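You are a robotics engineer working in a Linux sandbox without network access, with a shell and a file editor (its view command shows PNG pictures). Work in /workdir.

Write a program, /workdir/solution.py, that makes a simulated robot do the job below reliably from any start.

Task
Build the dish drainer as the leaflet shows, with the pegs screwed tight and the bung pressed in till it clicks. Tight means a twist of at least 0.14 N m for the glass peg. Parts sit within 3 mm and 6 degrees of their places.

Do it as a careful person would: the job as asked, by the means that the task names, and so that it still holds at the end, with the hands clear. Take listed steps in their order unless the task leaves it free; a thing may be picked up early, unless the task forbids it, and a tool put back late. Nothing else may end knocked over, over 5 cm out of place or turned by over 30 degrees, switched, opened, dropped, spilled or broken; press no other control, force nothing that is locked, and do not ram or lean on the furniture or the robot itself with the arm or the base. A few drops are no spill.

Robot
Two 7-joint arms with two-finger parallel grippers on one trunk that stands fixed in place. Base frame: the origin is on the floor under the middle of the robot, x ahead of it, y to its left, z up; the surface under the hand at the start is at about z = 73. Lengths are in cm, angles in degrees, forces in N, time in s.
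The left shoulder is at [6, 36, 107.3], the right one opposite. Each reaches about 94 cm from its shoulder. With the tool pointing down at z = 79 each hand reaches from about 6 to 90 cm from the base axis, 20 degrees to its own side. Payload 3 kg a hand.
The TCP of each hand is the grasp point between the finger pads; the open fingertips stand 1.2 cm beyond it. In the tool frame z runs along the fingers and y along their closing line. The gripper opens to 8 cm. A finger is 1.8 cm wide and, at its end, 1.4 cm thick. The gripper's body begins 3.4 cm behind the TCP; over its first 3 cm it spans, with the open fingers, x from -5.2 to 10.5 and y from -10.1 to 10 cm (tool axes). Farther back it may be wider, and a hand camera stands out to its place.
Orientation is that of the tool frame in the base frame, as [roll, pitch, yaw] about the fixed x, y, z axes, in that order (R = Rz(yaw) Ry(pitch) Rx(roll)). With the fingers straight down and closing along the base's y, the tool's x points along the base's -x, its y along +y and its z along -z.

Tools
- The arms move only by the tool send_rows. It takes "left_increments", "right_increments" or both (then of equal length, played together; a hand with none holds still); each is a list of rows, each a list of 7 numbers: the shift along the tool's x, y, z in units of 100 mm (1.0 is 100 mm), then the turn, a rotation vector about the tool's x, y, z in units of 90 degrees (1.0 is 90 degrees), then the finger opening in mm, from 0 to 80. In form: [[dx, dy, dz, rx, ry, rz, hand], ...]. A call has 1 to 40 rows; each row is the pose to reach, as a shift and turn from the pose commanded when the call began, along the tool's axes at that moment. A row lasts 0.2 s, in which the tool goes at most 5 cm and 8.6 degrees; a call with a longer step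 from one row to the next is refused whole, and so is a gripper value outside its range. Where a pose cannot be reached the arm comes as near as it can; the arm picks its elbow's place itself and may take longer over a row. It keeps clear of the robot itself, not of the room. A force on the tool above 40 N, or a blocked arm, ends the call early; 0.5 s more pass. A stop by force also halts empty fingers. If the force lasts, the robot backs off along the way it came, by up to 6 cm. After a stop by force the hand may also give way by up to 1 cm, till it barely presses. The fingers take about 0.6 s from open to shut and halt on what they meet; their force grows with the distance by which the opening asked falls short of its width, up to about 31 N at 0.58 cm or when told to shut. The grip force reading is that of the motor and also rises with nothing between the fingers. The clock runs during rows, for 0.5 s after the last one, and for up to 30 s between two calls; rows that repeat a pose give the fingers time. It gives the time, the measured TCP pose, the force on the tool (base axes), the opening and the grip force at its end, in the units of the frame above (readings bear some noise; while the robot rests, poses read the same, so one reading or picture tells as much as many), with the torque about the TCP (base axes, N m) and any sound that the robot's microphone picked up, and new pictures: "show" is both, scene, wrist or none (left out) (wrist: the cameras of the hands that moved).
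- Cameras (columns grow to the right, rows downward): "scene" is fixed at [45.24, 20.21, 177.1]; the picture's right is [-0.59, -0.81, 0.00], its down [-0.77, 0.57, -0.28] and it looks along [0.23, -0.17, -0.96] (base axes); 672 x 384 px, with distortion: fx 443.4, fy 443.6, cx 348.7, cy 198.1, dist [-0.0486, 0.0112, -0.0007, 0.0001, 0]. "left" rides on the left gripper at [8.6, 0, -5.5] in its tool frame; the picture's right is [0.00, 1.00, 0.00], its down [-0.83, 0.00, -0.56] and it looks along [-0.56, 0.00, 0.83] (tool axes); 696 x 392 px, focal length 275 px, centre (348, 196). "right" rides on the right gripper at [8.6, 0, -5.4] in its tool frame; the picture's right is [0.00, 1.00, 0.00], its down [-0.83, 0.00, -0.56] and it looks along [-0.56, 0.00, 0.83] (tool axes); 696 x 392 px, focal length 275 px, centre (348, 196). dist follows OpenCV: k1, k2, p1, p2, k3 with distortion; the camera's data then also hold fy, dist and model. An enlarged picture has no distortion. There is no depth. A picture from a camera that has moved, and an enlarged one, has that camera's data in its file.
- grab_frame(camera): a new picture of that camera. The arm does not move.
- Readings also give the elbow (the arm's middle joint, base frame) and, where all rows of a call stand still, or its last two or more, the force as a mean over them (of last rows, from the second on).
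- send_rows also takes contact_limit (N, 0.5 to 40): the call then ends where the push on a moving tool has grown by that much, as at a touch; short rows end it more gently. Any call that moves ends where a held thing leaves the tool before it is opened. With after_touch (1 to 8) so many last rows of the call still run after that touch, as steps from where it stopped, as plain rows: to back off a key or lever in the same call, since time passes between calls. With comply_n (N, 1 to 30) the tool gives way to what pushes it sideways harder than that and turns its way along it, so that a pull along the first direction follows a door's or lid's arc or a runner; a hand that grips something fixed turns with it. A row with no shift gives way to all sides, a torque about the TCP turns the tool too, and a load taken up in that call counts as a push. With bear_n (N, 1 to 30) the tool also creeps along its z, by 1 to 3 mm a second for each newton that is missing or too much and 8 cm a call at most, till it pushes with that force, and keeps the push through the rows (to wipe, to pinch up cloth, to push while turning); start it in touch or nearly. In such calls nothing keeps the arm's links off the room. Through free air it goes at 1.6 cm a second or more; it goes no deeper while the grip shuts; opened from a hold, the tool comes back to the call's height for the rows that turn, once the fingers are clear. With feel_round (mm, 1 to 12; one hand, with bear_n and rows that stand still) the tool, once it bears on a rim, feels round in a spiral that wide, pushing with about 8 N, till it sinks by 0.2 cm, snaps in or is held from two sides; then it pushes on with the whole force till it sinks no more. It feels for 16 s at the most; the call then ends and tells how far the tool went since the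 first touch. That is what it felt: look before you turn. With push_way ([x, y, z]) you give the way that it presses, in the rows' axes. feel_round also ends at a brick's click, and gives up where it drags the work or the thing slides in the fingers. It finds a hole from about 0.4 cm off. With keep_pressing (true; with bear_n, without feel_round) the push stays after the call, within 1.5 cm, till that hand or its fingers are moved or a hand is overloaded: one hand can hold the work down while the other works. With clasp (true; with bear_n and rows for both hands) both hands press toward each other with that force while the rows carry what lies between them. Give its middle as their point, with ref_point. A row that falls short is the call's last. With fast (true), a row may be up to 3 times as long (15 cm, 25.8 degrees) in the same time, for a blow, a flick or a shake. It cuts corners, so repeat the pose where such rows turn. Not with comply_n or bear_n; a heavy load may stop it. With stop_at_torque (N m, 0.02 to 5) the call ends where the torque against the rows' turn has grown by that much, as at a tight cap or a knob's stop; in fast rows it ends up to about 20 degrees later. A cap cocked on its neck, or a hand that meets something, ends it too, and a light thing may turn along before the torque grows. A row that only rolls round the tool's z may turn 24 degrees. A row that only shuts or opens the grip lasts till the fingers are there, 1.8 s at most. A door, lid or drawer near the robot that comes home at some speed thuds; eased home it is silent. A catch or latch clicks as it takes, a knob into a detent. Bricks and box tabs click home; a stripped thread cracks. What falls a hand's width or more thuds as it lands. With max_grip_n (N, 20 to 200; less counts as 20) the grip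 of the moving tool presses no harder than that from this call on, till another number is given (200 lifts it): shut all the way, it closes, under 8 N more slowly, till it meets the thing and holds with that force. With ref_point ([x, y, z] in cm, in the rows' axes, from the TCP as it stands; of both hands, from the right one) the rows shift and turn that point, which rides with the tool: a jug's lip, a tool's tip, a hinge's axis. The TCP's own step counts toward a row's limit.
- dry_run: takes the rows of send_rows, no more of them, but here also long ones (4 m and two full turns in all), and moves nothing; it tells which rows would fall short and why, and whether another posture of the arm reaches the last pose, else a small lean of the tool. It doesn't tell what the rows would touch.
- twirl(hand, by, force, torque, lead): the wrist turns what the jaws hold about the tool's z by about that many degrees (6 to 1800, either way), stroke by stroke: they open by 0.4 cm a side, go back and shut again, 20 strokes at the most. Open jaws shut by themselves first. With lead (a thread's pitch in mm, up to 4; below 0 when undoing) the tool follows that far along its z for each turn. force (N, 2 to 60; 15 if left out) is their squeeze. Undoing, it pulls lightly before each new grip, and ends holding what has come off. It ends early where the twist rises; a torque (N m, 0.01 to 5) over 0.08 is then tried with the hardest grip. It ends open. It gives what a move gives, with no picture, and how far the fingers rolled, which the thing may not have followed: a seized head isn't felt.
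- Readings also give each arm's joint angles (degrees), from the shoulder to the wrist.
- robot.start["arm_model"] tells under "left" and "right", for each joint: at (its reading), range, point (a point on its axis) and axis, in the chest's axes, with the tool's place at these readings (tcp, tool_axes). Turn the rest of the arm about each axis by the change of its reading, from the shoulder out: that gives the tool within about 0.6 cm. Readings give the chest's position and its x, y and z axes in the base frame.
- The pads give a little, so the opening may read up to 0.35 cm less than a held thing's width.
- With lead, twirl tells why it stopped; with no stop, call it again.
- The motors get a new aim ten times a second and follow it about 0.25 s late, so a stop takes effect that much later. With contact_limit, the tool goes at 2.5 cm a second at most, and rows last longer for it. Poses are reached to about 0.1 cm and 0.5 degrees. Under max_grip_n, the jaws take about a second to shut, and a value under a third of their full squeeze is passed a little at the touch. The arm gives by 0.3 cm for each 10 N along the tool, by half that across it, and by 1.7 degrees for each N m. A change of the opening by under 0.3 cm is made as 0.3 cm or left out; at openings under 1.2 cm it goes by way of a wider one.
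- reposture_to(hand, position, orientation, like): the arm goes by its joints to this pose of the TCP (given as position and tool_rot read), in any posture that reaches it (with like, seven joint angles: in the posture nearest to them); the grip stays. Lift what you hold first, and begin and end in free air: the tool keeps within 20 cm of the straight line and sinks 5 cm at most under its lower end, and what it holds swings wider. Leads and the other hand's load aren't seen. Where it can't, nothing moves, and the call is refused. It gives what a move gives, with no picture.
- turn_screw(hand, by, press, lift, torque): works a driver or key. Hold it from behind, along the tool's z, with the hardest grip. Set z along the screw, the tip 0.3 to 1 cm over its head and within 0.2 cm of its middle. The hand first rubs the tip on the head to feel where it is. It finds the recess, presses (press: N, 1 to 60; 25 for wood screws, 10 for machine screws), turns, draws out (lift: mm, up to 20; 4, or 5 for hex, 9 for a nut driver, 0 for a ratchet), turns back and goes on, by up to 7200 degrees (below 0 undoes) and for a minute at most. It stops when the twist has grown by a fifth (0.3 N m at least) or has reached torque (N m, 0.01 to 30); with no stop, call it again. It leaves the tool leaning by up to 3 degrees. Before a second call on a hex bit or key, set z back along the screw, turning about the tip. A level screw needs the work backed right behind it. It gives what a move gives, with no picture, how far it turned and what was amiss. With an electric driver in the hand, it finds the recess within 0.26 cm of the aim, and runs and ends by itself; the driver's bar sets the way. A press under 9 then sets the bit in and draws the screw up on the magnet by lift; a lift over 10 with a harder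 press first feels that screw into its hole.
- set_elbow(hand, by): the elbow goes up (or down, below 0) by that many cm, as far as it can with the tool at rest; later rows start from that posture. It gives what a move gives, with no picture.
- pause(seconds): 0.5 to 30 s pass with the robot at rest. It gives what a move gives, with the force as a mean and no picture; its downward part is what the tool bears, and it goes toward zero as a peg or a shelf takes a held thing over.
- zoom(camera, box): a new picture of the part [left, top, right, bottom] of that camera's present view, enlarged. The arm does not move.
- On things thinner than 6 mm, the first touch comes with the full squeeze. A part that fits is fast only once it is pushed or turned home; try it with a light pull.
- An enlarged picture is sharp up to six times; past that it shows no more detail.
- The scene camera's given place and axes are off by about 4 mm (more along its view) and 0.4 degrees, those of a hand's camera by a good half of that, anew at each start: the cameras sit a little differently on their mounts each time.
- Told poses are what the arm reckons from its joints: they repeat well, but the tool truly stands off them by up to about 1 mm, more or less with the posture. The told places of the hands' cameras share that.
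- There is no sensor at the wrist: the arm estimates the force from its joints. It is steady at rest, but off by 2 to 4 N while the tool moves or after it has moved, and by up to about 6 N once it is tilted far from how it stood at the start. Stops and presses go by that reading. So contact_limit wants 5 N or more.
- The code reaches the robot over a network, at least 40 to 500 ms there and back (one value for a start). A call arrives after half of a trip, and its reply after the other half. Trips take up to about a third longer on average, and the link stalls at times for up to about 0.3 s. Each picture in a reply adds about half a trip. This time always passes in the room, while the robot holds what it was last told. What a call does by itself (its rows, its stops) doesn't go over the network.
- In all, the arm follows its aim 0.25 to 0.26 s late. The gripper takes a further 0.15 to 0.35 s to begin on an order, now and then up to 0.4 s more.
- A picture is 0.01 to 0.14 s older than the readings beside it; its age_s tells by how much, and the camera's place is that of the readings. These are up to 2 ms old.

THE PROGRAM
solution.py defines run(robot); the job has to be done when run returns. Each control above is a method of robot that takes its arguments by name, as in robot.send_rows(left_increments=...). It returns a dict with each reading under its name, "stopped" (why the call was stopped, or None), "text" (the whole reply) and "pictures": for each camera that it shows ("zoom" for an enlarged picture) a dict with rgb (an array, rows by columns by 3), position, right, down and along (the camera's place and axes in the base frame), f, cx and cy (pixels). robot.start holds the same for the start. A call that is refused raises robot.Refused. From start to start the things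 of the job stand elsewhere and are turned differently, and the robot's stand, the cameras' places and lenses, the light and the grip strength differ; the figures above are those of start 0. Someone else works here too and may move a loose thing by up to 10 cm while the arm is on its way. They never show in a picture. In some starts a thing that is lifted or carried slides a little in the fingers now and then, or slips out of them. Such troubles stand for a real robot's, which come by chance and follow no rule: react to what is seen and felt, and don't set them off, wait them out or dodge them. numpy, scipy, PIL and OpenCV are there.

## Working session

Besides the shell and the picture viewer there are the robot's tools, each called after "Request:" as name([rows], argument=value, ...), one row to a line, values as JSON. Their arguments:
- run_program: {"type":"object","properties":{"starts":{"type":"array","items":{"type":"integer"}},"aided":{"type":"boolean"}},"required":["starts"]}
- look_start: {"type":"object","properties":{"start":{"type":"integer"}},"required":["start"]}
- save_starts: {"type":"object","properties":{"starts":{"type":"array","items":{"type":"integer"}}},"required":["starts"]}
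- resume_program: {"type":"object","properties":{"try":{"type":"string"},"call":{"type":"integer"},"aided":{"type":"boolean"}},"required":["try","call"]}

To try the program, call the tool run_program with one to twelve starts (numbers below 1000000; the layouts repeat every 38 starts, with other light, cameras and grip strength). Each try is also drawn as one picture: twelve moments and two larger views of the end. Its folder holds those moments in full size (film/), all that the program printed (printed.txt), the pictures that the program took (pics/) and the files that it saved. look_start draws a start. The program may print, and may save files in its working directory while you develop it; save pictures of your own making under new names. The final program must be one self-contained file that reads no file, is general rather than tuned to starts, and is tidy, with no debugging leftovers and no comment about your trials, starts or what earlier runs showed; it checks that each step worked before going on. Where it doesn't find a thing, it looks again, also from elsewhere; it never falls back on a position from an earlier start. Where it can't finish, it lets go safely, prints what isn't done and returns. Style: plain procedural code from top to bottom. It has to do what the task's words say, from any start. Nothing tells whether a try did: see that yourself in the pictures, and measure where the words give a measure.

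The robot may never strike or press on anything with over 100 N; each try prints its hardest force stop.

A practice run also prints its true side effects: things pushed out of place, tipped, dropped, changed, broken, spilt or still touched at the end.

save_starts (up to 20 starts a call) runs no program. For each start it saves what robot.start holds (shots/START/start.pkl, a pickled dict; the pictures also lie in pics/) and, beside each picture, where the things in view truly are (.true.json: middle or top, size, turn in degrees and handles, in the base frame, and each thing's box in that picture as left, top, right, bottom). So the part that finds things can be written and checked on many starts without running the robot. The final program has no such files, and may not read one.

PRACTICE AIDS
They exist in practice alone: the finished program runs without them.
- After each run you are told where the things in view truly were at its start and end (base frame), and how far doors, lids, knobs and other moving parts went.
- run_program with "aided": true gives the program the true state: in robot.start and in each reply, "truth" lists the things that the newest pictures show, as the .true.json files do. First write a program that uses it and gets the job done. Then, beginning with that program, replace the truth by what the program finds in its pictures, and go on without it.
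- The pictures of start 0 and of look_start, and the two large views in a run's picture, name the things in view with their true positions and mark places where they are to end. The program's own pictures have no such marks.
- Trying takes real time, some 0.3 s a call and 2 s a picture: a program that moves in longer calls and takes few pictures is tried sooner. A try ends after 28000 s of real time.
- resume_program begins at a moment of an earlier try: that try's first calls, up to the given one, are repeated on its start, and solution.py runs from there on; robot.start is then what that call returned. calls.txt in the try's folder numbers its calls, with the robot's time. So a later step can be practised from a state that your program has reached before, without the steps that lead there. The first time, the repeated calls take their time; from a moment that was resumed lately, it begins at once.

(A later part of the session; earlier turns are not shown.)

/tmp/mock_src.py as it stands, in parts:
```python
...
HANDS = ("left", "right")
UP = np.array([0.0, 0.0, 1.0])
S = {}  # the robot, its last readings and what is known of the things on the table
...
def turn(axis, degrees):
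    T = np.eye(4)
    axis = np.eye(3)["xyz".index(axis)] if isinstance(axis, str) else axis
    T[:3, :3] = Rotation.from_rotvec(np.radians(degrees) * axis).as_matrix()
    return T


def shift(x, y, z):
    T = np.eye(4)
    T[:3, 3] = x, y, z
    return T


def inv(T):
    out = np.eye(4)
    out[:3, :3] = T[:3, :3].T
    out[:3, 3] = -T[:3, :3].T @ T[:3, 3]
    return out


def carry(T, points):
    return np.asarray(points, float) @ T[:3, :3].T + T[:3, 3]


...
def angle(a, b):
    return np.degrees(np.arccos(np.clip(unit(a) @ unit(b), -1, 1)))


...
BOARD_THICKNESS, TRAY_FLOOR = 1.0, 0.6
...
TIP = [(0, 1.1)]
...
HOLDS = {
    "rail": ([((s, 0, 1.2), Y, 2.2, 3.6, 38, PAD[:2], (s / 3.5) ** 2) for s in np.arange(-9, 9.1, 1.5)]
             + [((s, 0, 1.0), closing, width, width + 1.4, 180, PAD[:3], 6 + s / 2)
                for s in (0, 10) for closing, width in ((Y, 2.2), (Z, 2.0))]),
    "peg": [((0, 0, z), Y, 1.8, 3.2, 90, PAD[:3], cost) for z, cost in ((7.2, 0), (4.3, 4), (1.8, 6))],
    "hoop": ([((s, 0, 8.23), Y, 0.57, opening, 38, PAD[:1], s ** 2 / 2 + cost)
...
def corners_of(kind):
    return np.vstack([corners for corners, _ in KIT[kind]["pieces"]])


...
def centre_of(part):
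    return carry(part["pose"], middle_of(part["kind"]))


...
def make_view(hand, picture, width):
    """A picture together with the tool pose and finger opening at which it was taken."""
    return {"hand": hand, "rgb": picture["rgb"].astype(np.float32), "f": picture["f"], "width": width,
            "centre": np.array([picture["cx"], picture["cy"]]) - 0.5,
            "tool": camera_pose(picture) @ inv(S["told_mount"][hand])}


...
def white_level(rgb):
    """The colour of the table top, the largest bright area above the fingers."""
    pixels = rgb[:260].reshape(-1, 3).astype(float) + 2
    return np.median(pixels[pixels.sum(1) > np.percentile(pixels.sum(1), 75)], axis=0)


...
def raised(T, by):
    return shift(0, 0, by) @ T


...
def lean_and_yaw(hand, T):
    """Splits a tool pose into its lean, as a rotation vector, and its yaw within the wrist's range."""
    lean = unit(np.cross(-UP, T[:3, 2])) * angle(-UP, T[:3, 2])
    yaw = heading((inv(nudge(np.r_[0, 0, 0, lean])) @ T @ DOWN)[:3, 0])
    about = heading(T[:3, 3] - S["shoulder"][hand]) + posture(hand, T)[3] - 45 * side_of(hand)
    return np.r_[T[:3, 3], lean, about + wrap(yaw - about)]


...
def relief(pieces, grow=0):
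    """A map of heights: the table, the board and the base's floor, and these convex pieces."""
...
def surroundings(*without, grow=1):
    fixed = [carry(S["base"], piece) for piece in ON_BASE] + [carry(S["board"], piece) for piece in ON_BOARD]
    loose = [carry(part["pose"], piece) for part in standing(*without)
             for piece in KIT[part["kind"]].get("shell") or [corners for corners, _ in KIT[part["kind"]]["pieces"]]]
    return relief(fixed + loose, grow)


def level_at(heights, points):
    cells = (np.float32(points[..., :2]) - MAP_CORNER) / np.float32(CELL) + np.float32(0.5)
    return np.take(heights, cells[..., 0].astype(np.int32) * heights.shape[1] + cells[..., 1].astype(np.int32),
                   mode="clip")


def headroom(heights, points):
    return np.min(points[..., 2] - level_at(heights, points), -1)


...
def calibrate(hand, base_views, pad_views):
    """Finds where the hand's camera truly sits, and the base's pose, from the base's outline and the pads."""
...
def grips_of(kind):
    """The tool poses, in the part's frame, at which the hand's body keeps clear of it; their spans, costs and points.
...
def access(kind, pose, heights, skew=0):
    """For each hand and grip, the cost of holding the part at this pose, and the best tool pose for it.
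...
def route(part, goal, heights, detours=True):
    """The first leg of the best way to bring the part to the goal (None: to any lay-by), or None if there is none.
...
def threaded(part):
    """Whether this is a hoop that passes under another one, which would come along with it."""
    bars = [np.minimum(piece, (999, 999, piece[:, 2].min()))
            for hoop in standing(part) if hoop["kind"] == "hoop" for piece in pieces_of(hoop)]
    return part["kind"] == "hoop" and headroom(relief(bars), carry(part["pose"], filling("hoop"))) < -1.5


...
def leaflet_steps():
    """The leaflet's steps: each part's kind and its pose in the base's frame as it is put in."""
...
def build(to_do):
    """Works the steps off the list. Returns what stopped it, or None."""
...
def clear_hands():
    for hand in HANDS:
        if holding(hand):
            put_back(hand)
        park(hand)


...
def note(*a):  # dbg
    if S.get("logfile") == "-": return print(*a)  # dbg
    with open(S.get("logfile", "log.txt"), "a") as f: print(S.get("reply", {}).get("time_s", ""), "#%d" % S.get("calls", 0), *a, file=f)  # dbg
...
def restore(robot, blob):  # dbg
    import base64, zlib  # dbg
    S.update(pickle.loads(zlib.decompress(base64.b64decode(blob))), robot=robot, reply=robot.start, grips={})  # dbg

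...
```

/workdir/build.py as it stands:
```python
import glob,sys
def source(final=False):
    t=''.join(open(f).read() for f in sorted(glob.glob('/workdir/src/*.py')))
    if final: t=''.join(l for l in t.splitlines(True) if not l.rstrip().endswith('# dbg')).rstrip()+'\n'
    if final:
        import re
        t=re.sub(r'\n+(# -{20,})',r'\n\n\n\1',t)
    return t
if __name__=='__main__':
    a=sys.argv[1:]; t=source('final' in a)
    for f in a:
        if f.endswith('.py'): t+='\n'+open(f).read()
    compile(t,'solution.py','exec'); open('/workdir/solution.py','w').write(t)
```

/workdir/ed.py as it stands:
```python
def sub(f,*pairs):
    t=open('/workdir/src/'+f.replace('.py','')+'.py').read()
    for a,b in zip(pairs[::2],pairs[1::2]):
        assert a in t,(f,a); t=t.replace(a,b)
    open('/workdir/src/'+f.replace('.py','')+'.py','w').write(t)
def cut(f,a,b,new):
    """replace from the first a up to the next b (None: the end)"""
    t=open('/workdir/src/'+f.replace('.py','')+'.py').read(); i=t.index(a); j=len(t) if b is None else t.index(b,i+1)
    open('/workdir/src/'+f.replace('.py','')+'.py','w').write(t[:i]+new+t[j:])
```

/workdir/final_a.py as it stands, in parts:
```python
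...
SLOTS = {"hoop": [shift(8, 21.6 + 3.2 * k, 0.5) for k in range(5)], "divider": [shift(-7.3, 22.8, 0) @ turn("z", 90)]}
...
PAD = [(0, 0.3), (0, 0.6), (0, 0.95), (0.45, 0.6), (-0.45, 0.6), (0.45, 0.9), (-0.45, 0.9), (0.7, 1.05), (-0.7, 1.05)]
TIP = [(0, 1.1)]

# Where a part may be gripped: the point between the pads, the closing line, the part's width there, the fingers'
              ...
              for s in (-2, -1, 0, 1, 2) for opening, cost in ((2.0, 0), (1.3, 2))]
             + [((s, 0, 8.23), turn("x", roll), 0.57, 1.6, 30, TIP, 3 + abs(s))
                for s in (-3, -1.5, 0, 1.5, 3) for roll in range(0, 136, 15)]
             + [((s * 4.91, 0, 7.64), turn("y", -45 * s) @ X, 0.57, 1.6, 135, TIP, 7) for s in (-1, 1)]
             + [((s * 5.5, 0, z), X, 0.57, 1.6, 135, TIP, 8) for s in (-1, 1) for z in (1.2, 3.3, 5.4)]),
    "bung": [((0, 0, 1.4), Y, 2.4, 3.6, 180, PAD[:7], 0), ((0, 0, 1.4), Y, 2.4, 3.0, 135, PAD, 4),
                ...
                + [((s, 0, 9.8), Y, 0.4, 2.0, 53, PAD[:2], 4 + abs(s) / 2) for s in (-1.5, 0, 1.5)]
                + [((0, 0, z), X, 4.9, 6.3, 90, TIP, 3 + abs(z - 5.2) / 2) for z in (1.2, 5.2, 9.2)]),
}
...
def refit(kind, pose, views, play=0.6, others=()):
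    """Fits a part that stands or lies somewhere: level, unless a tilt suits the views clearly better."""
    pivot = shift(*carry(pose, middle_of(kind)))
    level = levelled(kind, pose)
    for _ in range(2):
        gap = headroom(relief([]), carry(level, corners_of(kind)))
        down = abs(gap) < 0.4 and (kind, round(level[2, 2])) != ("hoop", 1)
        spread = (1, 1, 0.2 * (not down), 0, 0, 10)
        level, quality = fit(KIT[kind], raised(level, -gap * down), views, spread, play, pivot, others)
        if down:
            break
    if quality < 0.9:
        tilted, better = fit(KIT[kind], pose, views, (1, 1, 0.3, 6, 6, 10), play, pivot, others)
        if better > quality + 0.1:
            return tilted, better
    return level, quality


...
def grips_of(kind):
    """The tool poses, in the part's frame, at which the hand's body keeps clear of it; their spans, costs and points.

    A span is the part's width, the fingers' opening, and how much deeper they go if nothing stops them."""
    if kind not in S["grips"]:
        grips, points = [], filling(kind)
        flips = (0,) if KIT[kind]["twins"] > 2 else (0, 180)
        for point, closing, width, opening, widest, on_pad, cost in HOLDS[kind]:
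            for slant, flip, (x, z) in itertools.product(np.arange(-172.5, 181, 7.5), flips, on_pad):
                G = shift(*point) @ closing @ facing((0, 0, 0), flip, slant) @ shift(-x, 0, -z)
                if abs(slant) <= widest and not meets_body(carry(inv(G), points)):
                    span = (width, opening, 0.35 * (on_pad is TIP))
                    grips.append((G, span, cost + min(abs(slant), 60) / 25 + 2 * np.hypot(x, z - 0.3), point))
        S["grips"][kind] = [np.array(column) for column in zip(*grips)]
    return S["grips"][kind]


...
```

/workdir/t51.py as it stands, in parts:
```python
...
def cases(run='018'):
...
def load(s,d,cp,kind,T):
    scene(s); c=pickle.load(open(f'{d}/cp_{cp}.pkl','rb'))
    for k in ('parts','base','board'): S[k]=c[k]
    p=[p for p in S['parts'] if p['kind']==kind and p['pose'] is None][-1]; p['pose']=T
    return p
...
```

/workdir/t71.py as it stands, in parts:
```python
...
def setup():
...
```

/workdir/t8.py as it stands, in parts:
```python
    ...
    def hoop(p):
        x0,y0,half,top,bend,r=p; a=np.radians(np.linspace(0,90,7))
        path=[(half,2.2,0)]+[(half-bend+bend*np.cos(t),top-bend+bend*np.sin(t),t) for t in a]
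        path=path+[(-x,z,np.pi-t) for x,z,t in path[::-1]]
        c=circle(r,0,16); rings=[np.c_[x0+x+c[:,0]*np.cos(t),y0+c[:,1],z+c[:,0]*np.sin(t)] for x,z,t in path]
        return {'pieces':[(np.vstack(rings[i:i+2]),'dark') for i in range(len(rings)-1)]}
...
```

```bash
cd /workdir && for d in runs/016_* runs/019_* runs/021_* runs/023_* runs/024_*; do awk -v d=$d '/ take /{split($0,a," "); q=substr(a[6],2)+0; if (q<0.5) print d, substr($0,1,150)}' $d/log.txt; done; echo; for d in runs/019_start24 runs/019_start26 runs/021_start155 runs/023_start197 runs/024_start252 runs/024_start256; do grep -A40 "LOST hoop" $d/log.txt | grep -E "LOST|find hoop" | head -6| cut -c1-120; echo; done
```

```text
runs/016_start14 991.2 #304 take holder right q0.22 [-0.31  0.16 -0.   -0.07 -0.01 -0.95] [56.77 -1.63 73.02]
runs/016_start14 1022.9 #321 take holder right q0.41 [ 0.1   0.09  0.07  0.12 -0.97 -0.16] [53.45  3.78 72.96]
runs/016_start14 1103.4 #365 take holder right q0.39 [-0.03  0.04 -0.   -0.14  0.18  0.08] [48.49  6.49 73.02]
runs/019_start21 1092.3 #369 take holder left q0.04 [-0.37  0.29 -0.08 -1.41  1.22 10.83] [69.85 47.26 73.85]
runs/019_start22 1095.7 #340 take holder left q0.07 [-0.11  0.36 -0.   -0.04 -0.1  -1.94] [60.89 40.53 73.97]
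runs/023_start208 164.6 #74 take rail left q0.13 [ 0.27 -0.5  -0.    0.    0.01 -0.05] [46.94 -6.21 72.95]
runs/024_start235 969.4 #285 take holder left q0.21 [-0.55  0.3   0.    0.05  0.02  1.17] [57.15 37.74 73.95]

812.4 #219 LOST hoop stopped in row 4 (left hand): the held thing left the tool; the commanded pose is now the measured 
819.0 #225 find hoop 1.24 [74.48 21.25 78.7 ] [-0.  0.  1.] yaw -0.5
832.5 #232 find hoop 1.46 [74.52 21.35 78.74] [ 0.   -0.04  1.  ] yaw -0.2

982.8 #260 LOST hoop stopped in row 3 (left hand): the held thing left the tool; the commanded pose is now the measured 
991.2 #266 find hoop 1.44 [79.56 25.14 78.74] [-0. -0.  1.] yaw -179.9
1007.5 #273 find hoop 1.53 [79.55 25.13 78.8 ] [0. 0. 1.] yaw 0.1
1024.3 #279 LOST hoop stopped in row 4 (left hand): the held thing left the tool; the commanded pose is now the measured
1032.9 #285 find hoop 1.43 [79.61 25.13 78.76] [0. 0. 1.] yaw 179.9
1047.5 #291 find hoop 1.53 [79.62 25.13 78.76] [0. 0. 1.] yaw 0.1

831.0 #258 LOST hoop stopped in row 4 (left hand): the held thing left the tool; the commanded pose is now the measured 
837.5 #264 find hoop 1.40 [74.52 33.32 78.79] [0. 0. 1.] yaw 180.0
849.6 #271 find hoop 1.55 [74.53 33.31 78.83] [0. 0. 1.] yaw -180.0

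851.3 #251 LOST hoop stopped in row 4 (left hand): the held thing left the tool; the commanded pose is now the measured 
858.4 #257 find hoop 1.62 [74.45 25.05 78.62] [-0.  0.  1.] yaw -180.0
870.7 #264 find hoop 1.63 [74.62 25.04 78.75] [0. 0. 1.] yaw 179.8

771.9 #158 LOST hoop stopped in row 10 (left hand): the held thing left the tool; the commanded pose is now the measured
783.5 #165 find hoop 1.47 [77.04 -2.61 75.97] [ 0.51 -0.86 -0.05] yaw 31.7
798.2 #172 find hoop 1.75 [77.04 -2.59 75.99] [ 0.5  -0.86 -0.05] yaw 31.4

840.5 #277 LOST hoop stopped in row 4 (left hand): the held thing left the tool; the commanded pose is now the measured 
846.9 #283 find hoop 1.58 [79.37 25.11 78.86] [ 0. -0.  1.] yaw 180.0
857.2 #290 find hoop 1.50 [79.37 25.1  78.88] [ 0. -0.  1.] yaw -0.5
```

View /workdir/runs/025_start380021/film.png

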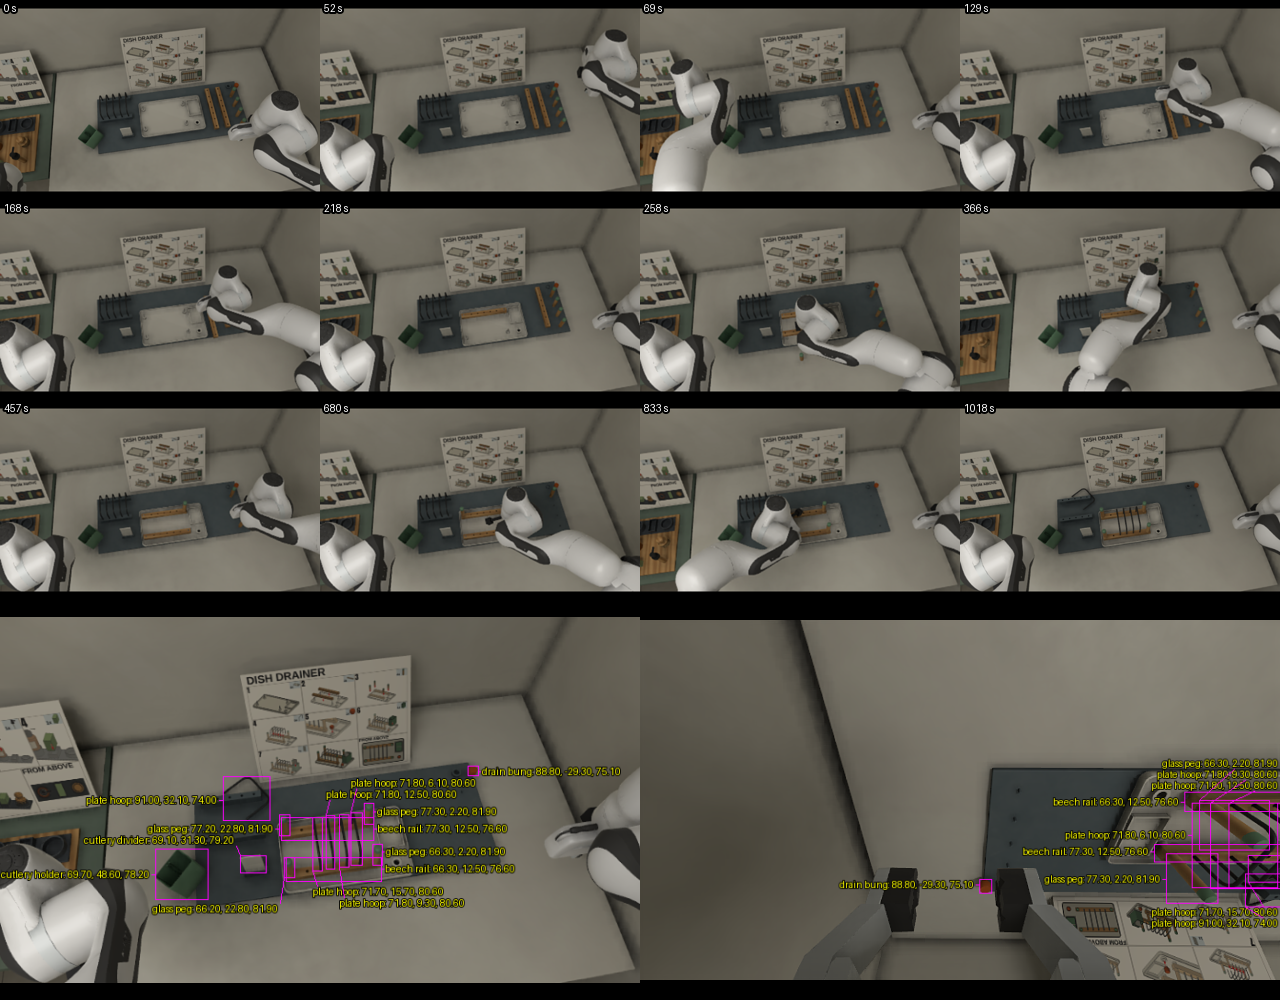

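```bash
cd /workdir && cat t10.py | head -20; cat > t74.py <<'EOF'
# fallen hoops (runs 018, 020, 024, 025): is there a grip and a way to the goal or the hanging place?
import t51, t71
from t13 import *
import multiprocessing as mp
def hang_poses(hoop):
    holder = next(part for part in S["parts"] if part["kind"] == "holder")
    heights = surroundings(holder, grow=45)
    spots = [S["board"] @ shift(-25, y, -BOARD_THICKNESS) @ turn("z", 90) for y in (0, 12, -12)]
    spot = min(spots, key=lambda T: round(float(level_at(heights, T[:3, 3]))))
    on_rim=lambda tilt: spot @ shift(0, 0, 9.25) @ turn("z", 90) @ turn("x", tilt) @ shift(0, 0, -8.23)
    return [on_rim(way * np.clip(angle(hoop["pose"][:3, 2], UP), 5, 100)) for way in (1, -1)]
def one(case):
    if case=='nat':
        t71.setup(); p={'kind':'hoop','pose':np.load('/tmp/h2.npy'),'fitted':False,'sure':True}; S['parts'].append(p); name='380021'
    else: p=t51.load(*case); name='%s %s'%(case[1][5:],case[2])
    if angle(p['pose'][:3,2],UP)<10: return None
    t0=time.time(); H=surroundings(p)
    anyg=[sk for sk in (0,10,-10,20,-20) if np.isfinite(access('hoop',p['pose'],H,sk)[0]).any()]
    legs=[route(p,T,H) for T in hang_poses(p)]; legs=[l for l in legs if l]; l=min(legs,key=lambda l:l['cost']) if legs else None
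    return '%-22s %s tilt %3.0f fit %d thr %d grips %s -> %s  %.1fs'%(name,carry(inv(S['board']),centre_of(p)).round(1),angle(p['pose'][:3,2],UP),sum(q['fitted'] and q['kind']=='hoop' for q in S['parts']),threaded(p),anyg,
        None if not l else ('%.1f'%l['cost'],l['hand'],l['last'],carry(l['grip'],(0,0,1.1)).round(1),lean_and_yaw(l['hand'],l['take'])[3:].round(0)),time.time()-t0)
if __name__=='__main__':
    C=['nat']+[c for r in ('018','020') for c in t51.cases(r) if c[3]=='hoop']
    with mp.Pool(4) as P: out=[o for o in P.map(one,C,1) if o]
    print('\n'.join(out)); print(sum('None' not in o for o in out),'of',len(out))
EOF
nproc; python3 t74.py
```

```text
import build,glob,json,pickle,mont,geo,sys,time
exec(build.source())
class R: pass
def load(run,s):
    r=R(); r.start=pickle.load(open(f'shots/{s}/start.pkl','rb')); wake(r); S['logfile']='-'
    S.update(pickle.load(open(f'runs/{run}_start{s}/state.pkl','rb')))
    S['board']=S['base']=shift(*S['base'][:3,3])@turn('z',heading(S['base'][:3,0]))
    f=sorted(glob.glob(f'runs/{run}_start{s}/pics/*zoom.png'))
    return [make_view('right' if i<11 else 'left',geo.load(x),8.) for i,x in enumerate(f)]
def truth(s):
    T={}
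    for c in ('scene','left','right'):
        d=json.load(open(f'shots/{s}/pics/000_{c}.true.json'))
        for t in d['things']: T[(t['name'],tuple(t['centre']))]=t
    return list(T.values())
if __name__=='__main__':
  for s in map(int,sys.argv[1:]):
    V=load('007',s); tr=truth(s); S['logfile']='/dev/null'; t0=time.time(); out=[]
    for kinds,views in ((('rail','peg','bung'),V[7:9]),(('bung',),V[9:11]),(('holder','hoop','divider'),V[17:19])):
        known=[]
2multiprocessing.pool.RemoteTraceback: 
"""
Traceback (most recent call last):
  File "/workdir/t74.py", line 15, in one
    else: p=t51.load(*case); name='%s %s'%(case[1][5:],case[2])
            ~~~~~~~~^^^^^^^
  File "/workdir/t51.py", line 23, in load
    scene(s); c=pickle.load(open(f'{d}/cp_{cp}.pkl','rb'))
    ~~~~~^^^
  File "/workdir/t13.py", line 3, in scene
    r=R(); r.start=pickle.load(open(f'shots/{s}/start.pkl','rb')); wake(r); S['logfile']='-'
                               ~~~~^^^^^^^^^^^^^^^^^^^^^^^^^^^^^
FileNotFoundError: [Errno 2] No such file or directory: 'shots/114/start.pkl'
"""

The above exception was the direct cause of the following exception:

Traceback (most recent call last):
  File "/workdir/t74.py", line 24, in <module>
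    with mp.Pool(4) as P: out=[o for o in P.map(one,C,1) if o]
                                          ~~~~~^^^^^^^^^
FileNotFoundError: [Errno 2] No such file or directory: 'shots/114/start.pkl'
```

```bash
cd /workdir && sed -i 's/    scene(s); c=pickle.load/    scene(s%38 if s%38<20 else 0); c=pickle.load/' t51.py && sed -i 's/mp.Pool(4)/mp.Pool(2)/' t74.py && python3 t74.py
```

```text
380021                 [14.7 23.6 -0.3] tilt  89 fit 4 thr 0 grips [] -> None  0.6s
018_start1 d211        [ 6.  27.6  5. ] tilt  14 fit 1 thr 0 grips [0, 10, -10, 20, -20] -> ('21.8', 'left', np.True_, array([-3. ,  0. ,  8.2]), array([-3., -2.,  0., 24.]))  1.2s
018_start2 d292        [-1.3  6.9  2.5] tilt  68 fit 3 thr 1 grips [] -> None  0.8s
018_start5 d228        [ 5.7 15.9  2.1] tilt  91 fit 1 thr 0 grips [-20] -> ('31.7', 'left', np.True_, array([-5.5,  0. ,  1.2]), array([  27.,  -12.,    0., -115.]))  1.3s
018_start6 d232        [ 6.2 27.8  5.2] tilt  18 fit 1 thr 0 grips [0, 10, -10, 20, -20] -> ('21.3', 'left', np.True_, array([-3. ,  0. ,  8.2]), array([ 1., -1.,  0., 22.]))  0.9s
018_start6 d295        [2.1 6.9 2.6] tilt  71 fit 3 thr 1 grips [] -> None  1.0s
018_start7 d241        [ 6.  22.   2.5] tilt  59 fit 0 thr 1 grips [] -> None  1.1s
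018_start7 d280        [1.7 2.3 2.8] tilt  91 fit 1 thr 0 grips [] -> None  1.2s
018_start9 d246        [-2.9  1.5  2.6] tilt  97 fit 0 thr 0 grips [0, 10, -10, 20, -20] -> ('18.5', 'left', np.True_, array([-1.5,  0. ,  8.2]), array([-11.,   3.,   0., -60.]))  1.0s
018_start9 d392        [-1.4  4.3  2.4] tilt  69 fit 2 thr 1 grips [] -> None  1.0s
018_start14 d230       [-0.2  4.6  2.5] tilt  71 fit 2 thr 1 grips [] -> None  1.2s
018_start15 d238       [15.  23.9  1.8] tilt 129 fit 2 thr 0 grips [] -> None  0.4s
018_start15 d282       [0.1 7.6 2.6] tilt  68 fit 3 thr 1 grips [] -> None  1.2s
018_start16 d225       [2.8 7.3 2.4] tilt  68 fit 3 thr 1 grips [] -> None  1.0s
018_start18 d197       [2.2 4.6 2.5] tilt  72 fit 1 thr 0 grips [] -> None  1.4s
020_start115 d535      [15.6 33.8  1.2] tilt  90 fit 1 thr 0 grips [0, 10, -10, 20, -20] -> ('31.7', 'left', np.True_, array([5.5, 0. , 1.2]), array([ -8., -13.,   0., -31.]))  0.6s
020_start119 d200      [ 3.7 26.4  4.2] tilt  22 fit 0 thr 1 grips [0, 10, -10, 20, -20] -> ('20.6', 'left', np.True_, array([-3. ,  0. ,  8.2]), array([ 8.,  2., -0., 12.]))  0.8s
020_start119 d323      [ 3.5 27.5  1.6] tilt  71 fit 3 thr 1 grips [0, 10, -10, 20, -20] -> None  1.0s
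020_start120 d307      [ 3.9 23.3  4.2] tilt  23 fit 3 thr 1 grips [0, 10, -10, 20, -20] -> ('20.6', 'left', np.True_, array([3. , 0. , 8.2]), array([  8.,  -1.,   0., -10.]))  0.9s
020_start121 d221      [ 4.5 24.3  1.7] tilt  72 fit 0 thr 1 grips [] -> None  1.2s
020_start121 d590      [-14.6 -22.8   2.5] tilt  69 fit 3 thr 0 grips [0, 10, -10, 20, -20] -> ('15.3', 'right', np.True_, array([0. , 0. , 8.2]), array([ 5.,  7., -0., 53.]))  0.7s
020_start123 d280      [ 4.5 17.8  2.1] tilt  64 fit 1 thr 0 grips [0, 10, -10, 20] -> ('23.6', 'left', np.True_, array([-3. ,  0. ,  8.2]), array([ -9.,   5.,   0., -23.]))  0.6s
020_start123 d344      [ 5.  26.4  1.7] tilt  74 fit 3 thr 0 grips [0, 10, -10, 20, -20] -> ('21.9', 'left', np.True_, array([-3. ,  0. ,  8.2]), array([-1., -0.,  0., -7.]))  0.9s
020_start128 d212      [ 2.6 28.   5.3] tilt  39 fit 0 thr 0 grips [20, -20] -> ('28.0', 'left', np.True_, array([3. , 0. , 8.2]), array([ -17.,  -25.,    0., -162.]))  0.7s
020_start135 d233      [ 4.2 17.7  2.2] tilt  65 fit 0 thr 0 grips [-20] -> ('33.0', 'left', np.True_, array([-5.5,  0. ,  5.4]), array([   3.,   -3.,    0., -141.]))  1.0s
020_start139 d242      [12.2 30.3  1.5] tilt  67 fit 1 thr 1 grips [-20] -> ('28.6', 'left', np.True_, array([-4.9,  0. ,  7.6]), array([ 14., -11.,   0., -84.]))  0.8s
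020_start139 d348      [ 8.3 29.2  2.8] tilt  90 fit 4 thr 0 grips [0, 10, -10, 20, -20] -> ('14.4', 'left', np.True_, array([0. , 0. , 8.2]), array([ 0.,  7., -0., -1.]))  0.6s
14 of 27
```

```bash
cd /workdir && cat > t75.py <<'EOF'
from t71 import *
import t74
setup(); T0=np.load('/tmp/h2.npy')
gap=headroom(relief([]),carry(T0,corners_of('hoop'))); print('gap',gap)
print(carry(T0,[(5.5,0,0),(5.5,0,6.2),(0,0,8.23),(-5.5,0,6.2),(-5.5,0,0)]))
import t13
H0=list(HOLDS['hoop'])
for name,extra in (('plain',[]),('corner',[(0.7,1.1),(-0.7,1.1)])):
  TIP[1:]=extra; S['grips'].clear()
  for dz in (0,-gap,0.3):
    T=raised(T0,dz); p={'kind':'hoop','pose':T,'fitted':False,'sure':True}; S['parts'].append(p); H=surroundings(p)
    o=[]
    for skew in (0,10,-10,20,-20):
        cost,tools=access('hoop',T,H,skew); G,sp,gc,pt=grips_of('hoop'); tot=cost+gc
        h,g=np.unravel_index(np.argmin(tot),tot.shape)
        if np.isfinite(tot[h,g]): o.append((skew,int(np.isfinite(tot).sum()),round(tot[h,g],1),pt[g],lean_and_yaw(HANDS[h],tools[h,g])[3:].round()))
    legs=[route(p,Q,H) for Q in t74.hang_poses(p)]
    print(name,'%.2f'%dz,len(G),o[:2],[l and (round(l['cost'],1),lean_and_yaw('left',l['leave']).round()) for l in legs])
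    S['parts'].pop()
EOF
python3 t75.py
```

```text
gap -0.22936395984223168
[[93.46 38.61 73.28]
 [96.84 33.41 73.34]
 [93.35 28.72 73.79]
 [87.64 27.44 74.19]
 [84.26 32.63 74.12]]
plain 0.00 1478 [] [None, None]
plain 0.23 1478 [] [None, None]
plain 0.30 1478 [] [None, None]
corner 0.00 3977 [] [None, None]
corner 0.23 3977 [] [None, None]
corner 0.30 3977 [(0, 6, np.float64(15.5), array([-5.5,  0. ,  1.2]), array([-22.,  -9.,   0., -56.])), (10, 6, np.float64(15.0), array([-5.5,  0. ,  1.2]), array([-14.,  -8.,   0., -46.]))] [None, (np.float64(35.5), array([ 46.,  15.,  83., -23.,   0.,   0., -90.]))]
```

```bash
cd /workdir && grep -H " drag " runs/02[0-4]_*/log.txt | cut -c1-140; echo; grep -c pause runs/020_*/calls.txt runs/024_start252/calls.txt; grep -E "LOST|find|leg|take|in hand|STEP|insert" runs/024_start252/log.txt | awk '$1>765 && $1<1100' | cut -c1-170
```

```text
runs/020_start119/log.txt:605.8 #260 drag hoop inf left [3. 0. 0.]
runs/020_start120/log.txt:571.5 #332 drag hoop inf left [3. 0. 0.]
runs/020_start121/log.txt:563.2 #280 drag hoop 4.769492579081143 left [3. 0. 0.]
runs/020_start121/log.txt:585.9 #293 drag hoop inf left [3. 0. 0.]
runs/020_start121/log.txt:1723.7 #852 drag hoop 0.20656072591270525 right [-3.  0.  0.]
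runs/020_start121/log.txt:1746.5 #865 drag hoop 0.2684242618436305 right [-2.6 -1.5  0. ]
runs/020_start123/log.txt:587.6 #305 drag hoop inf left [0. 3. 0.]
runs/020_start123/log.txt:587.6 #305 drag hoop inf left [0. 3. 0.]
runs/020_start123/log.txt:587.6 #305 drag hoop inf left [0. 3. 0.]
runs/020_start123/log.txt:613.7 #320 drag hoop inf left [0. 3. 0.]
runs/020_start123/log.txt:640.7 #335 drag hoop inf left [3. 0. 0.]
runs/020_start123/log.txt:678.5 #358 drag hoop inf left [3. 0. 0.]
runs/020_start123/log.txt:763.3 #388 drag hoop inf left [0. 3. 0.]
runs/020_start123/log.txt:763.3 #388 drag hoop inf left [0. 3. 0.]
runs/020_start123/log.txt:829.8 #417 drag bung 0.4125797028730094 right [-2.6 -1.5  0. ]
runs/020_start123/log.txt:869.2 #429 drag bung 0.4042736983363589 right [-2.6 -1.5  0. ]
runs/020_start123/log.txt:909.7 #440 drag bung 0.5483599851737624 right [-2.6  1.5  0. ]
runs/020_start123/log.txt:1262.5 #588 drag holder inf left [0. 3. 0.]
runs/020_start123/log.txt:1262.5 #588 drag holder inf left [0. 3. 0.]
runs/020_start128/log.txt:837.8 #458 drag bung inf inf inf
runs/020_start128/log.txt:837.8 #458 drag bung inf inf inf
runs/020_start135/log.txt:967.2 #515 drag hoop inf left [3. 0. 0.]
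runs/020_start135/log.txt:967.2 #515 drag hoop inf left [3. 0. 0.]
runs/020_start135/log.txt:1050.3 #559 drag hoop inf left [3. 0. 0.]
runs/020_start135/log.txt:1050.3 #559 drag hoop inf left [3. 0. 0.]
runs/020_start135/log.txt:1050.3 #559 drag hoop inf left [3. 0. 0.]
runs/020_start135/log.txt:1082.3 #574 drag hoop inf left [3. 0. 0.]
runs/020_start135/log.txt:1082.3 #574 drag hoop inf left [3. 0. 0.]
runs/020_start139/log.txt:548.2 #268 drag hoop inf left [3. 0. 0.]
runs/020_start139/log.txt:808.5 #387 drag bung 0.11197132572855029 right [3. 0. 0.]
runs/020_start139/log.txt:853.0 #400 drag bung 0.04936128455463869 right [-0. -3.  0.]
runs/020_start139/log.txt:893.0 #412 drag bung 0.04171728312870578 right [-0. -3.  0.]
runs/020_start139/log.txt:933.2 #424 drag bung 0.025183795980440037 right [-0. -3.  0.]
runs/020_start139/log.txt:978.3 #437 drag bung 0.22227280706135977 right [ 1.5 -2.6  0. ]
runs/020_start139/log.txt:1014.2 #449 drag bung 0.03097505238209453 right [-0. -3.  0.]
runs/020_start139/log.txt:1052.0 #460 drag bung 0.006599357645240202 right [-0. -3.  0.]
runs/020_start139/log.txt:1095.2 #472 drag bung 0.005330725535068732 right [ 2.6 -1.5  0. ]
runs/020_start139/log.txt:1137.2 #484 drag bung 0.033259891094143554 right [0. 3. 0.]
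runs/020_start139/log.txt:1176.4 #496 drag bung 0.03024156898456065 right [0. 3. 0.]
runs/020_start139/log.txt:1216.9 #508 drag bung 0.0011010517038852997 right [3. 0. 0.]
runs/020_start139/log.txt:1258.1 #521 drag bung 0.013113867447898603 right [-1.5  2.6  0. ]
runs/020_start139/log.txt:1296.9 #533 drag bung 0.03278708006747144 right [-2.6  1.5  0. ]
runs/020_start139/log.txt:1338.9 #545 drag bung 0.025201610611485 right [-0. -3.  0.]
runs/020_start139/log.txt:1503.2 #615 drag divider inf left [0. 3. 0.]
runs/020_start143/log.txt:846.4 #485 drag bung inf left [3. 0. 0.]
runs/024_start259/log.txt:219.6 #92 drag rail 0.08559121219391459 right [-0. -3.  0.]

runs/020_start114/calls.txt:0
runs/020_start115/calls.txt:1
runs/020_start116/calls.txt:0
runs/020_start119/calls.txt:1
runs/020_start120/calls.txt:1
runs/020_start121/calls.txt:2
runs/020_start123/calls.txt:1
runs/020_start125/calls.txt:0
runs/020_start128/calls.txt:1
runs/020_start135/calls.txt:0
runs/020_start139/calls.txt:1
runs/020_start143/calls.txt:1
runs/024_start252/calls.txt:1
771.9 #158 LOST hoop stopped in row 10 (left hand): the held thing left the tool; the commanded pose is now the measured one
783.5 #165 find hoop 1.47 [77.04 -2.61 75.97] [ 0.51 -0.86 -0.05] yaw 31.7
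798.2 #172 find hoop 1.75 [77.04 -2.59 75.99] [ 0.5  -0.86 -0.05] yaw 31.4
798.2 #172 leg holder left 5.4 True [ 57.05  25.24  82.35   0.     0.    -0.   -83.28] [ 41.5   -6.54  81.35  -0.    -0.     0.   -89.98]
809.6 #176 take holder left q0.91 [-0.06  0.05  0.02  0.02  0.22  0.07] [57.   25.17 73.97]
822.4 #182 in hand holder q0.82 [-0.03 -0.02 -0.04 -0.06 -0.76  0.36]
830.9 #186 leg hoop right 19.0 True [78.87 -5.88 76.87 -7.16 -9.33  0.   35.55] [ 41.92  -6.75  83.19  11.4   22.66  -0.   182.43]
836.9 #189 take hoop right q0.90 [-0.05 -0.03 -0.04 -0.11  0.18  0.17] [74.82  1.08 76.21]
856.1 #198 in hand hoop q0.61 [-0.1  -0.01 -0.22  2.07 -0.8  -0.77]
898.4 #204 leg hoop left 4.6 True [41.5  -6.54 82.5   0.   -0.    0.    0.02] [ 66.3  -10.14  84.71  -0.    -0.     0.    -0.13]
908.2 #209 take hoop left q0.65 [ 0.05  0.93 -0.    1.8   0.02  1.2 ] [41.45 -7.47 73.96]
908.2 #209 leg hoop left 4.9 True [41.44 -7.2  82.49 -1.8  -0.04  0.    1.23] [ 66.3  -10.14  84.71  -0.    -0.     0.    -0.13]
911.4 #211 take hoop left q0.79 [ 0.02 -0.13 -0.01 -0.87 -0.06  0.22] [41.43 -7.34 73.95]
922.6 #217 in hand hoop q0.98 [-0.01  0.   -0.03  0.28 -0.54 -0.09]
929.1 #219 insert hoop short 0.10 of 1.4
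931.5 #220 insert pushed short 0.10 0
940.4 #226 STEP 6 hoop
940.4 #226 leg hoop left 4.3 True [74.42 24.74 83.06  0.   -0.    0.    0.11] [66.27 -6.74 84.73 -0.   -0.    0.   -0.01]
944.2 #228 take hoop left q0.87 [ 0.04 -0.08 -0.01 -0.25 -0.06  0.04] [74.46 24.66 74.52]
955.8 #234 in hand hoop q0.79 [-0.01  0.    0.04 -0.51 -0.72 -0.11]
964.3 #238 insert hoop short 0.17 of 1.4
966.8 #239 insert pushed short 0.15 0
975.4 #245 STEP 7 hoop
975.4 #245 leg hoop left 4.3 True [74.43 21.55 83.04  0.    0.   -0.    0.07] [66.27 -3.54 84.7  -0.   -0.    0.   -0.03]
979.0 #247 take hoop left q0.92 [ 0.05 -0.01 -0.01  0.26 -0.03  0.04] [74.48 21.54 74.51]
990.5 #253 in hand hoop q0.95 [ 0.03  0.01  0.02  0.29 -0.58 -0.15]
996.5 #255 insert hoop short 0.14 of 1.4
998.9 #256 insert pushed short 0.15 0
1007.5 #262 STEP 8 hoop
1007.5 #262 leg hoop left 4.3 True [74.44 18.35 83.04  0.   -0.    0.   -0.06] [66.25 -0.36 84.71 -0.   -0.    0.   -0.01]
1011.4 #264 take hoop left q0.92 [-0.03  0.05 -0.01 -0.16  0.03  0.13] [74.46 18.3  74.5 ]
1022.6 #270 in hand hoop q0.94 [ 0.02 -0.01  0.01  0.2  -0.28  0.04]
1030.9 #274 insert hoop short 0.13 of 1.4
1033.1 #275 insert pushed short 0.13 0
1041.8 #281 STEP 9 hoop
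1041.8 #281 leg hoop left 5.0 True [74.43 15.16 83.05  0.    0.   -0.    0.01] [66.26  2.86 84.7  -0.   -0.    0.   -0.01]
1045.6 #283 take hoop left q0.92 [ 0.   -0.08 -0.01 -0.15 -0.03  0.02] [74.43 15.08 74.51]
1056.9 #289 in hand hoop q1.00 [-0.05 -0.   -0.05 -0.56 -1.2  -0.12]
1063.1 #291 insert hoop short 0.12 of 1.4
1065.4 #292 insert pushed short 0.09 0
1088.9 #306 STEP 10 hoop
```

```bash
cd /workdir && python3 - <<'EOF'
from ed import *
sub('15_parts',
'''TIP = [(0, 1.1)]
''','''TIP = [(0, 1.1), (0.7, 1.1), (-0.7, 1.1)]
''',
'''             + [((s, 0, 8.23), turn("x", roll), 0.57, 1.6, 30, TIP, 3 + abs(s))''',
'''             + [((s, 0, 8.23), turn("x", roll), 0.57, 1.6, 30, TIP[:1], 3 + abs(s))''',
'''             + [((s * 5.5, 0, z), X, 0.57, 1.6, 135, TIP, 8) for s in (-1, 1) for z in (1.2, 3.3, 5.4)]),''',
'''             + [((s * 5.5, 0, z), turn("z", roll) @ X, 0.57, 1.6, 135, TIP, 8)
                for s in (-1, 1) for z in (1.2, 3.3, 5.4) for roll in (-10, -5, 0, 5, 10)]),''',
'''6.3, 90, TIP, 3 + abs''','''6.3, 90, TIP[:1], 3 + abs''')
sub('50_plan','0.35 * (on_pad is TIP)','0.35 * ((x, z) in TIP)')
sub('45_find','''        if better > quality + 0.1:
            return tilted, better
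''','''        if better > quality + 0.1:
            return raised(tilted, np.clip(-headroom(relief([]), carry(tilted, corners_of(kind))), 0, 0.3)), better
''')
EOF
cat > t75.py <<'EOF'
from t71 import *
import t74
setup(); T0=np.load('/tmp/h2.npy')
gap=headroom(relief([]),carry(T0,corners_of('hoop'))); print('gap',gap)
for dz in (0,-gap,0.3):
    t0=time.time()
    T=raised(T0,dz); p={'kind':'hoop','pose':T,'fitted':False,'sure':True}; S['parts'].append(p); H=surroundings(p)
    o=[]
    for skew in (0,10,-10,20,-20):
        cost,tools=access('hoop',T,H,skew); G,sp,gc,pt=grips_of('hoop'); tot=cost+gc
        h,g=np.unravel_index(np.argmin(tot),tot.shape)
        if np.isfinite(tot[h,g]): o.append((skew,int(np.isfinite(tot).sum()),round(tot[h,g],1),pt[g],lean_and_yaw(HANDS[h],tools[h,g])[3:].round()))
    legs=[route(p,Q,H) for Q in t74.hang_poses(p)]
    print('%.2f'%dz,len(G),o[:2],[l and (round(l['cost'],1),lean_and_yaw('left',l['take']).round(),lean_and_yaw('left',l['leave']).round()) for l in legs],time.time()-t0)
    S['parts'].pop()
t0=time.time(); access('hoop',S['board']@SLOTS['hoop'][0],surroundings()); print(time.time()-t0)
EOF
python3 t75.py; python3 t74.py
```

```text
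gap -0.22936395984223168
0.00 6573 [] [None, None] 2.864302635192871
0.23 6573 [(0, 12, np.float64(14.4), array([-5.5,  0. ,  1.2]), array([ -6.,  -5.,   0., -57.])), (10, 14, np.float64(14.0), array([-5.5,  0. ,  1.2]), array([ -6.,  -6.,   0., -47.]))] [None, (np.float64(35.0), array([ 85.,  32.,  75.,  -0.,  -1.,   0., -57.]), array([ 46.,  16.,  83.,  -1.,  -5.,   0., -90.]))] 1.6056618690490723
0.30 6573 [(0, 20, np.float64(14.2), array([-5.5,  0. ,  1.2]), array([ -6.,  -5.,   0., -57.])), (10, 22, np.float64(13.8), array([-5.5,  0. ,  1.2]), array([ -6.,  -6.,   0., -47.]))] [None, (np.float64(34.7), array([ 85.,  32.,  76.,  -0.,  -1.,   0., -57.]), array([ 46.,  16.,  83.,  -1.,  -5.,   0., -90.]))] 1.372056007385254
0.13608503341674805
380021                 [14.7 23.6 -0.3] tilt  89 fit 4 thr 0 grips [] -> None  2.1s
018_start1 d211        [ 6.  27.6  5. ] tilt  14 fit 1 thr 0 grips [0, 10, -10, 20, -20] -> ('21.8', 'left', np.True_, array([-3. ,  0. ,  8.2]), array([-3., -2.,  0., 24.]))  3.0s
018_start2 d292        [-1.3  6.9  2.5] tilt  68 fit 3 thr 1 grips [] -> None  3.8s
018_start5 d228        [ 5.7 15.9  2.1] tilt  91 fit 1 thr 0 grips [-10, -20] -> ('32.9', 'left', np.True_, array([-5.5,  0.3,  0.6]), array([  28.,   -7.,    0., -105.]))  3.4s
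018_start6 d232        [ 6.2 27.8  5.2] tilt  18 fit 1 thr 0 grips [0, 10, -10, 20, -20] -> ('21.3', 'left', np.True_, array([-3. ,  0. ,  8.2]), array([ 1., -1.,  0., 22.]))  3.2s
018_start6 d295        [2.1 6.9 2.6] tilt  71 fit 3 thr 1 grips [] -> None  4.3s
018_start7 d241        [ 6.  22.   2.5] tilt  59 fit 0 thr 1 grips [] -> None  3.1s
018_start7 d280        [1.7 2.3 2.8] tilt  91 fit 1 thr 0 grips [] -> None  4.9s
018_start9 d246        [-2.9  1.5  2.6] tilt  97 fit 0 thr 0 grips [0, 10, -10, 20, -20] -> ('18.5', 'left', np.True_, array([-1.5,  0. ,  8.2]), array([-11.,   3.,   0., -60.]))  3.5s
018_start9 d392        [-1.4  4.3  2.4] tilt  69 fit 2 thr 1 grips [] -> None  3.8s
018_start14 d230       [-0.2  4.6  2.5] tilt  71 fit 2 thr 1 grips [] -> None  3.8s
018_start15 d238       [15.  23.9  1.8] tilt 129 fit 2 thr 0 grips [] -> None  1.5s
018_start15 d282       [0.1 7.6 2.6] tilt  68 fit 3 thr 1 grips [] -> None  3.6s
018_start16 d225       [2.8 7.3 2.4] tilt  68 fit 3 thr 1 grips [] -> None  4.3s
018_start18 d197       [2.2 4.6 2.5] tilt  72 fit 1 thr 0 grips [] -> None  4.8s
020_start115 d535      [15.6 33.8  1.2] tilt  90 fit 1 thr 0 grips [0, 10, -10, 20, -20] -> ('31.7', 'left', np.True_, array([5.5, 0. , 1.2]), array([ -8., -13.,   0., -31.]))  2.0s
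020_start119 d200      [ 3.7 26.4  4.2] tilt  22 fit 0 thr 1 grips [0, 10, -10, 20, -20] -> ('20.6', 'left', np.True_, array([-3. ,  0. ,  8.2]), array([ 8.,  2., -0., 12.]))  2.4s
020_start119 d323      [ 3.5 27.5  1.6] tilt  71 fit 3 thr 1 grips [0, 10, -10, 20, -20] -> None  2.9s
020_start120 d307      [ 3.9 23.3  4.2] tilt  23 fit 3 thr 1 grips [0, 10, -10, 20, -20] -> ('20.6', 'left', np.True_, array([3. , 0. , 8.2]), array([  8.,  -1.,   0., -10.]))  2.6s
020_start121 d221      [ 4.5 24.3  1.7] tilt  72 fit 0 thr 1 grips [] -> None  4.0s
020_start121 d590      [-14.6 -22.8   2.5] tilt  69 fit 3 thr 0 grips [0, 10, -10, 20, -20] -> ('15.3', 'right', np.True_, array([0. , 0. , 8.2]), array([ 5.,  7., -0., 53.]))  3.2s
020_start123 d280      [ 4.5 17.8  2.1] tilt  64 fit 1 thr 0 grips [0, 10, -10, 20, -20] -> ('23.6', 'left', np.True_, array([-3. ,  0. ,  8.2]), array([ -9.,   5.,   0., -23.]))  3.0s
020_start123 d344      [ 5.  26.4  1.7] tilt  74 fit 3 thr 0 grips [0, 10, -10, 20, -20] -> ('21.9', 'left', np.True_, array([-3. ,  0. ,  8.2]), array([-1., -0.,  0., -7.]))  2.4s
020_start128 d212      [ 2.6 28.   5.3] tilt  39 fit 0 thr 0 grips [0, -10, 20, -20] -> ('34.9', 'left', np.True_, array([5.5, 0.3, 0.6]), array([-20., -26.,   0., 120.]))  2.2s
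020_start135 d233      [ 4.2 17.7  2.2] tilt  65 fit 0 thr 0 grips [0, 10, -10, 20, -20] -> ('31.3', 'left', np.True_, array([-5.5, -0.3,  4.8]), array([-7., -6.,  0., 63.]))  2.3s
020_start139 d242      [12.2 30.3  1.5] tilt  67 fit 1 thr 1 grips [10, -10, 20, -20] -> ('30.4', 'left', np.True_, array([-5.4,  0.3,  7.2]), array([  1., -13.,   0., -75.]))  3.0s
020_start139 d348      [ 8.3 29.2  2.8] tilt  90 fit 4 thr 0 grips [0, 10, -10, 20, -20] -> ('14.4', 'left', np.True_, array([0. , 0. , 8.2]), array([ 0.,  7., -0., -1.]))  3.1s
14 of 27
```

```bash
cd /workdir && cat > t76.py <<'EOF'
from t71 import *
import base64, zlib
D='runs/025_start380021/pics/'
setup(); base=S['base']
F=sorted(glob.glob(D+'*_zoom.png')); P=[geo.load(f) for f in F[:24]]
idx=[k for k,p in enumerate(P) if 900<p['f']<1100]; print(idx)
for hand,i in (('right',idx[0]),('left',idx[2])):
    S['base']=S['board']; S['white'][hand]=white_level(geo.load(D+f'000_{hand}.png')['rgb'])
    V=lambda k,w=8.:make_view(hand,P[k],w)
    print(calibrate(hand,[V(i-2),V(i-1),V(i+2)],[V(i),V(i+1),V(i+3,4.0)])[1])
S['base']=base
for p in S['parts']: p['seen']=centre_of(p); p['sure']=p['fitted']
S['parts'].append({'kind':'hoop','pose':None,'seen':np.array([84.5,33,74.]),'fitted':False,'sure':False})
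S['opening']={'left':0.,'right':8.}; S['calls']=319; S.pop('logfile')
blob=base64.b64encode(zlib.compress(pickle.dumps({k:v for k,v in S.items() if k not in('robot','reply','grips')}))).decode()
open('e16.py','w').write('''
def run(robot):
    try:
        restore(robot, "%s")
        to_do = leaflet_steps()[10:]
        globals().update(get_ready=lambda: True, draw_nearer=lambda: 0)
        print(build(to_do), len(to_do)); clear_hands()
    except Exception:
        note(traceback.format_exc()); print(traceback.format_exc()[-300:])
''' % blob)
EOF
python3 t76.py; python3 build.py e16.py; ls runs/025_start380021/pics | awk -F_ '$1>=305 && $1<=326' | tr '\n' ' '; sed -n 300,320p runs/025_start380021/calls.txt | tr '\n' ';'
```

```text
[3, 4, 12, 13]
calibrated right [ 0.14  0.29  0.04  0.13 -0.19 -0.22] base [76.4   8.68 74.01  0.    0.01  0.14] 0.9930167597765364
0.9930167597765364
calibrated left [ 0.05  0.11  0.21 -0.14 -0.23 -0.07] base [76.5   8.61 74.01 -0.   -0.01  0.15] 0.9779411764705882
0.9779411764705882
308_zoom.json 308_zoom.png 313_zoom.json 313_zoom.png 319_zoom.json 319_zoom.png 326_zoom.json 326_zoom.png 300 915.4 s zoom;301 916.7 s send_rows;302 917.5 s send_rows;303 918.3 s send_rows;304 921.7 s send_rows;305 923.9 s send_rows;306 926.0 s send_rows;307 927.2 s send_rows;308 928.6 s send_rows;309 928.8 s zoom;310 930.3 s send_rows;311 930.4 s zoom;312 933.2 s send_rows;313 933.4 s zoom;314 935.3 s send_rows;315 937.3 s send_rows;316 938.5 s send_rows;317 940.0 s send_rows;318 942.5 s send_rows;319 944.5 s send_rows;320 944.6 s zoom;
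```

Request:
resume_program(try="025_start380021", call=319)

```text
start 380021: the program ran to its end; ended at 1430 s after 238 calls; force stops 0; side effects: none; picture: runs/027_start380021/film.png
truly, at the start (base frame, cm): beech rail middle [77.5, -12.7, 75.0], turned 0.0 degrees; beech rail middle [77.5, -18.5, 75.0], turned 0.0 degrees; plate hoop middle [84.5, 42.9, 78.8], turned -90.0 degrees; plate hoop middle [84.5, 39.7, 78.8], turned -90.0 degrees; plate hoop middle [84.5, 36.5, 78.8], turned -90.0 degrees; plate hoop middle [84.5, 33.3, 78.8], turned -90.0 degrees; plate hoop middle [84.5, 30.1, 78.8], turned -90.0 degrees; cutlery holder middle [69.7, 48.5, 78.2], turned 46.0 degrees; cutlery divider middle [69.2, 31.3, 79.2], turned -90.0 degrees; glass peg middle [66.0, -25.0, 78.3], turned 90.0 degrees; glass peg middle [71.8, -25.0, 78.3], turned 90.0 degrees; glass peg middle [77.6, -25.0, 78.3], turned 90.0 degrees; glass peg middle [83.4, -25.0, 78.3], turned 90.0 degrees; drain bung middle [88.8, -29.3, 75.1], turned -88.0 degrees; bottle pump middle [65.0, 82.0, 79.6], turned 0.0 degrees; palm brush middle [73.0, 82.5, 77.4], turned 90.0 degrees
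truly, at the end (base frame, cm): beech rail middle [77.1, 12.6, 76.6], turned -90.0 degrees; beech rail middle [66.1, 12.7, 76.6], turned 90.0 degrees; plate hoop middle [84.5, 42.9, 78.8], turned -90.0 degrees; plate hoop middle [91.0, 32.1, 74.0], turned 62.0 degrees; plate hoop middle [71.6, 19.0, 80.6], turned -90.0 degrees; plate hoop middle [71.5, 6.3, 80.6], turned -90.0 degrees; plate hoop middle [71.5, 9.4, 80.6], turned -90.0 degrees; cutlery holder middle [74.2, -2.8, 79.1], turned -90.0 degrees; cutlery divider middle [74.2, -2.8, 80.2], turned -90.0 degrees; glass peg middle [77.1, 22.9, 81.9], turned 115.0 degrees; glass peg middle [66.0, 2.4, 81.9], turned 92.0 degrees; glass peg middle [77.0, 2.3, 81.9], turned 106.0 degrees; glass peg middle [66.1, 23.0, 81.9], turned 117.0 degrees; drain bung middle [65.7, -3.0, 75.9], turned 25.0 degrees; bottle pump middle [65.0, 82.0, 79.6], turned 0.0 degrees; palm brush middle [73.0, 82.5, 77.4], turned 90.0 degrees
None 0
```

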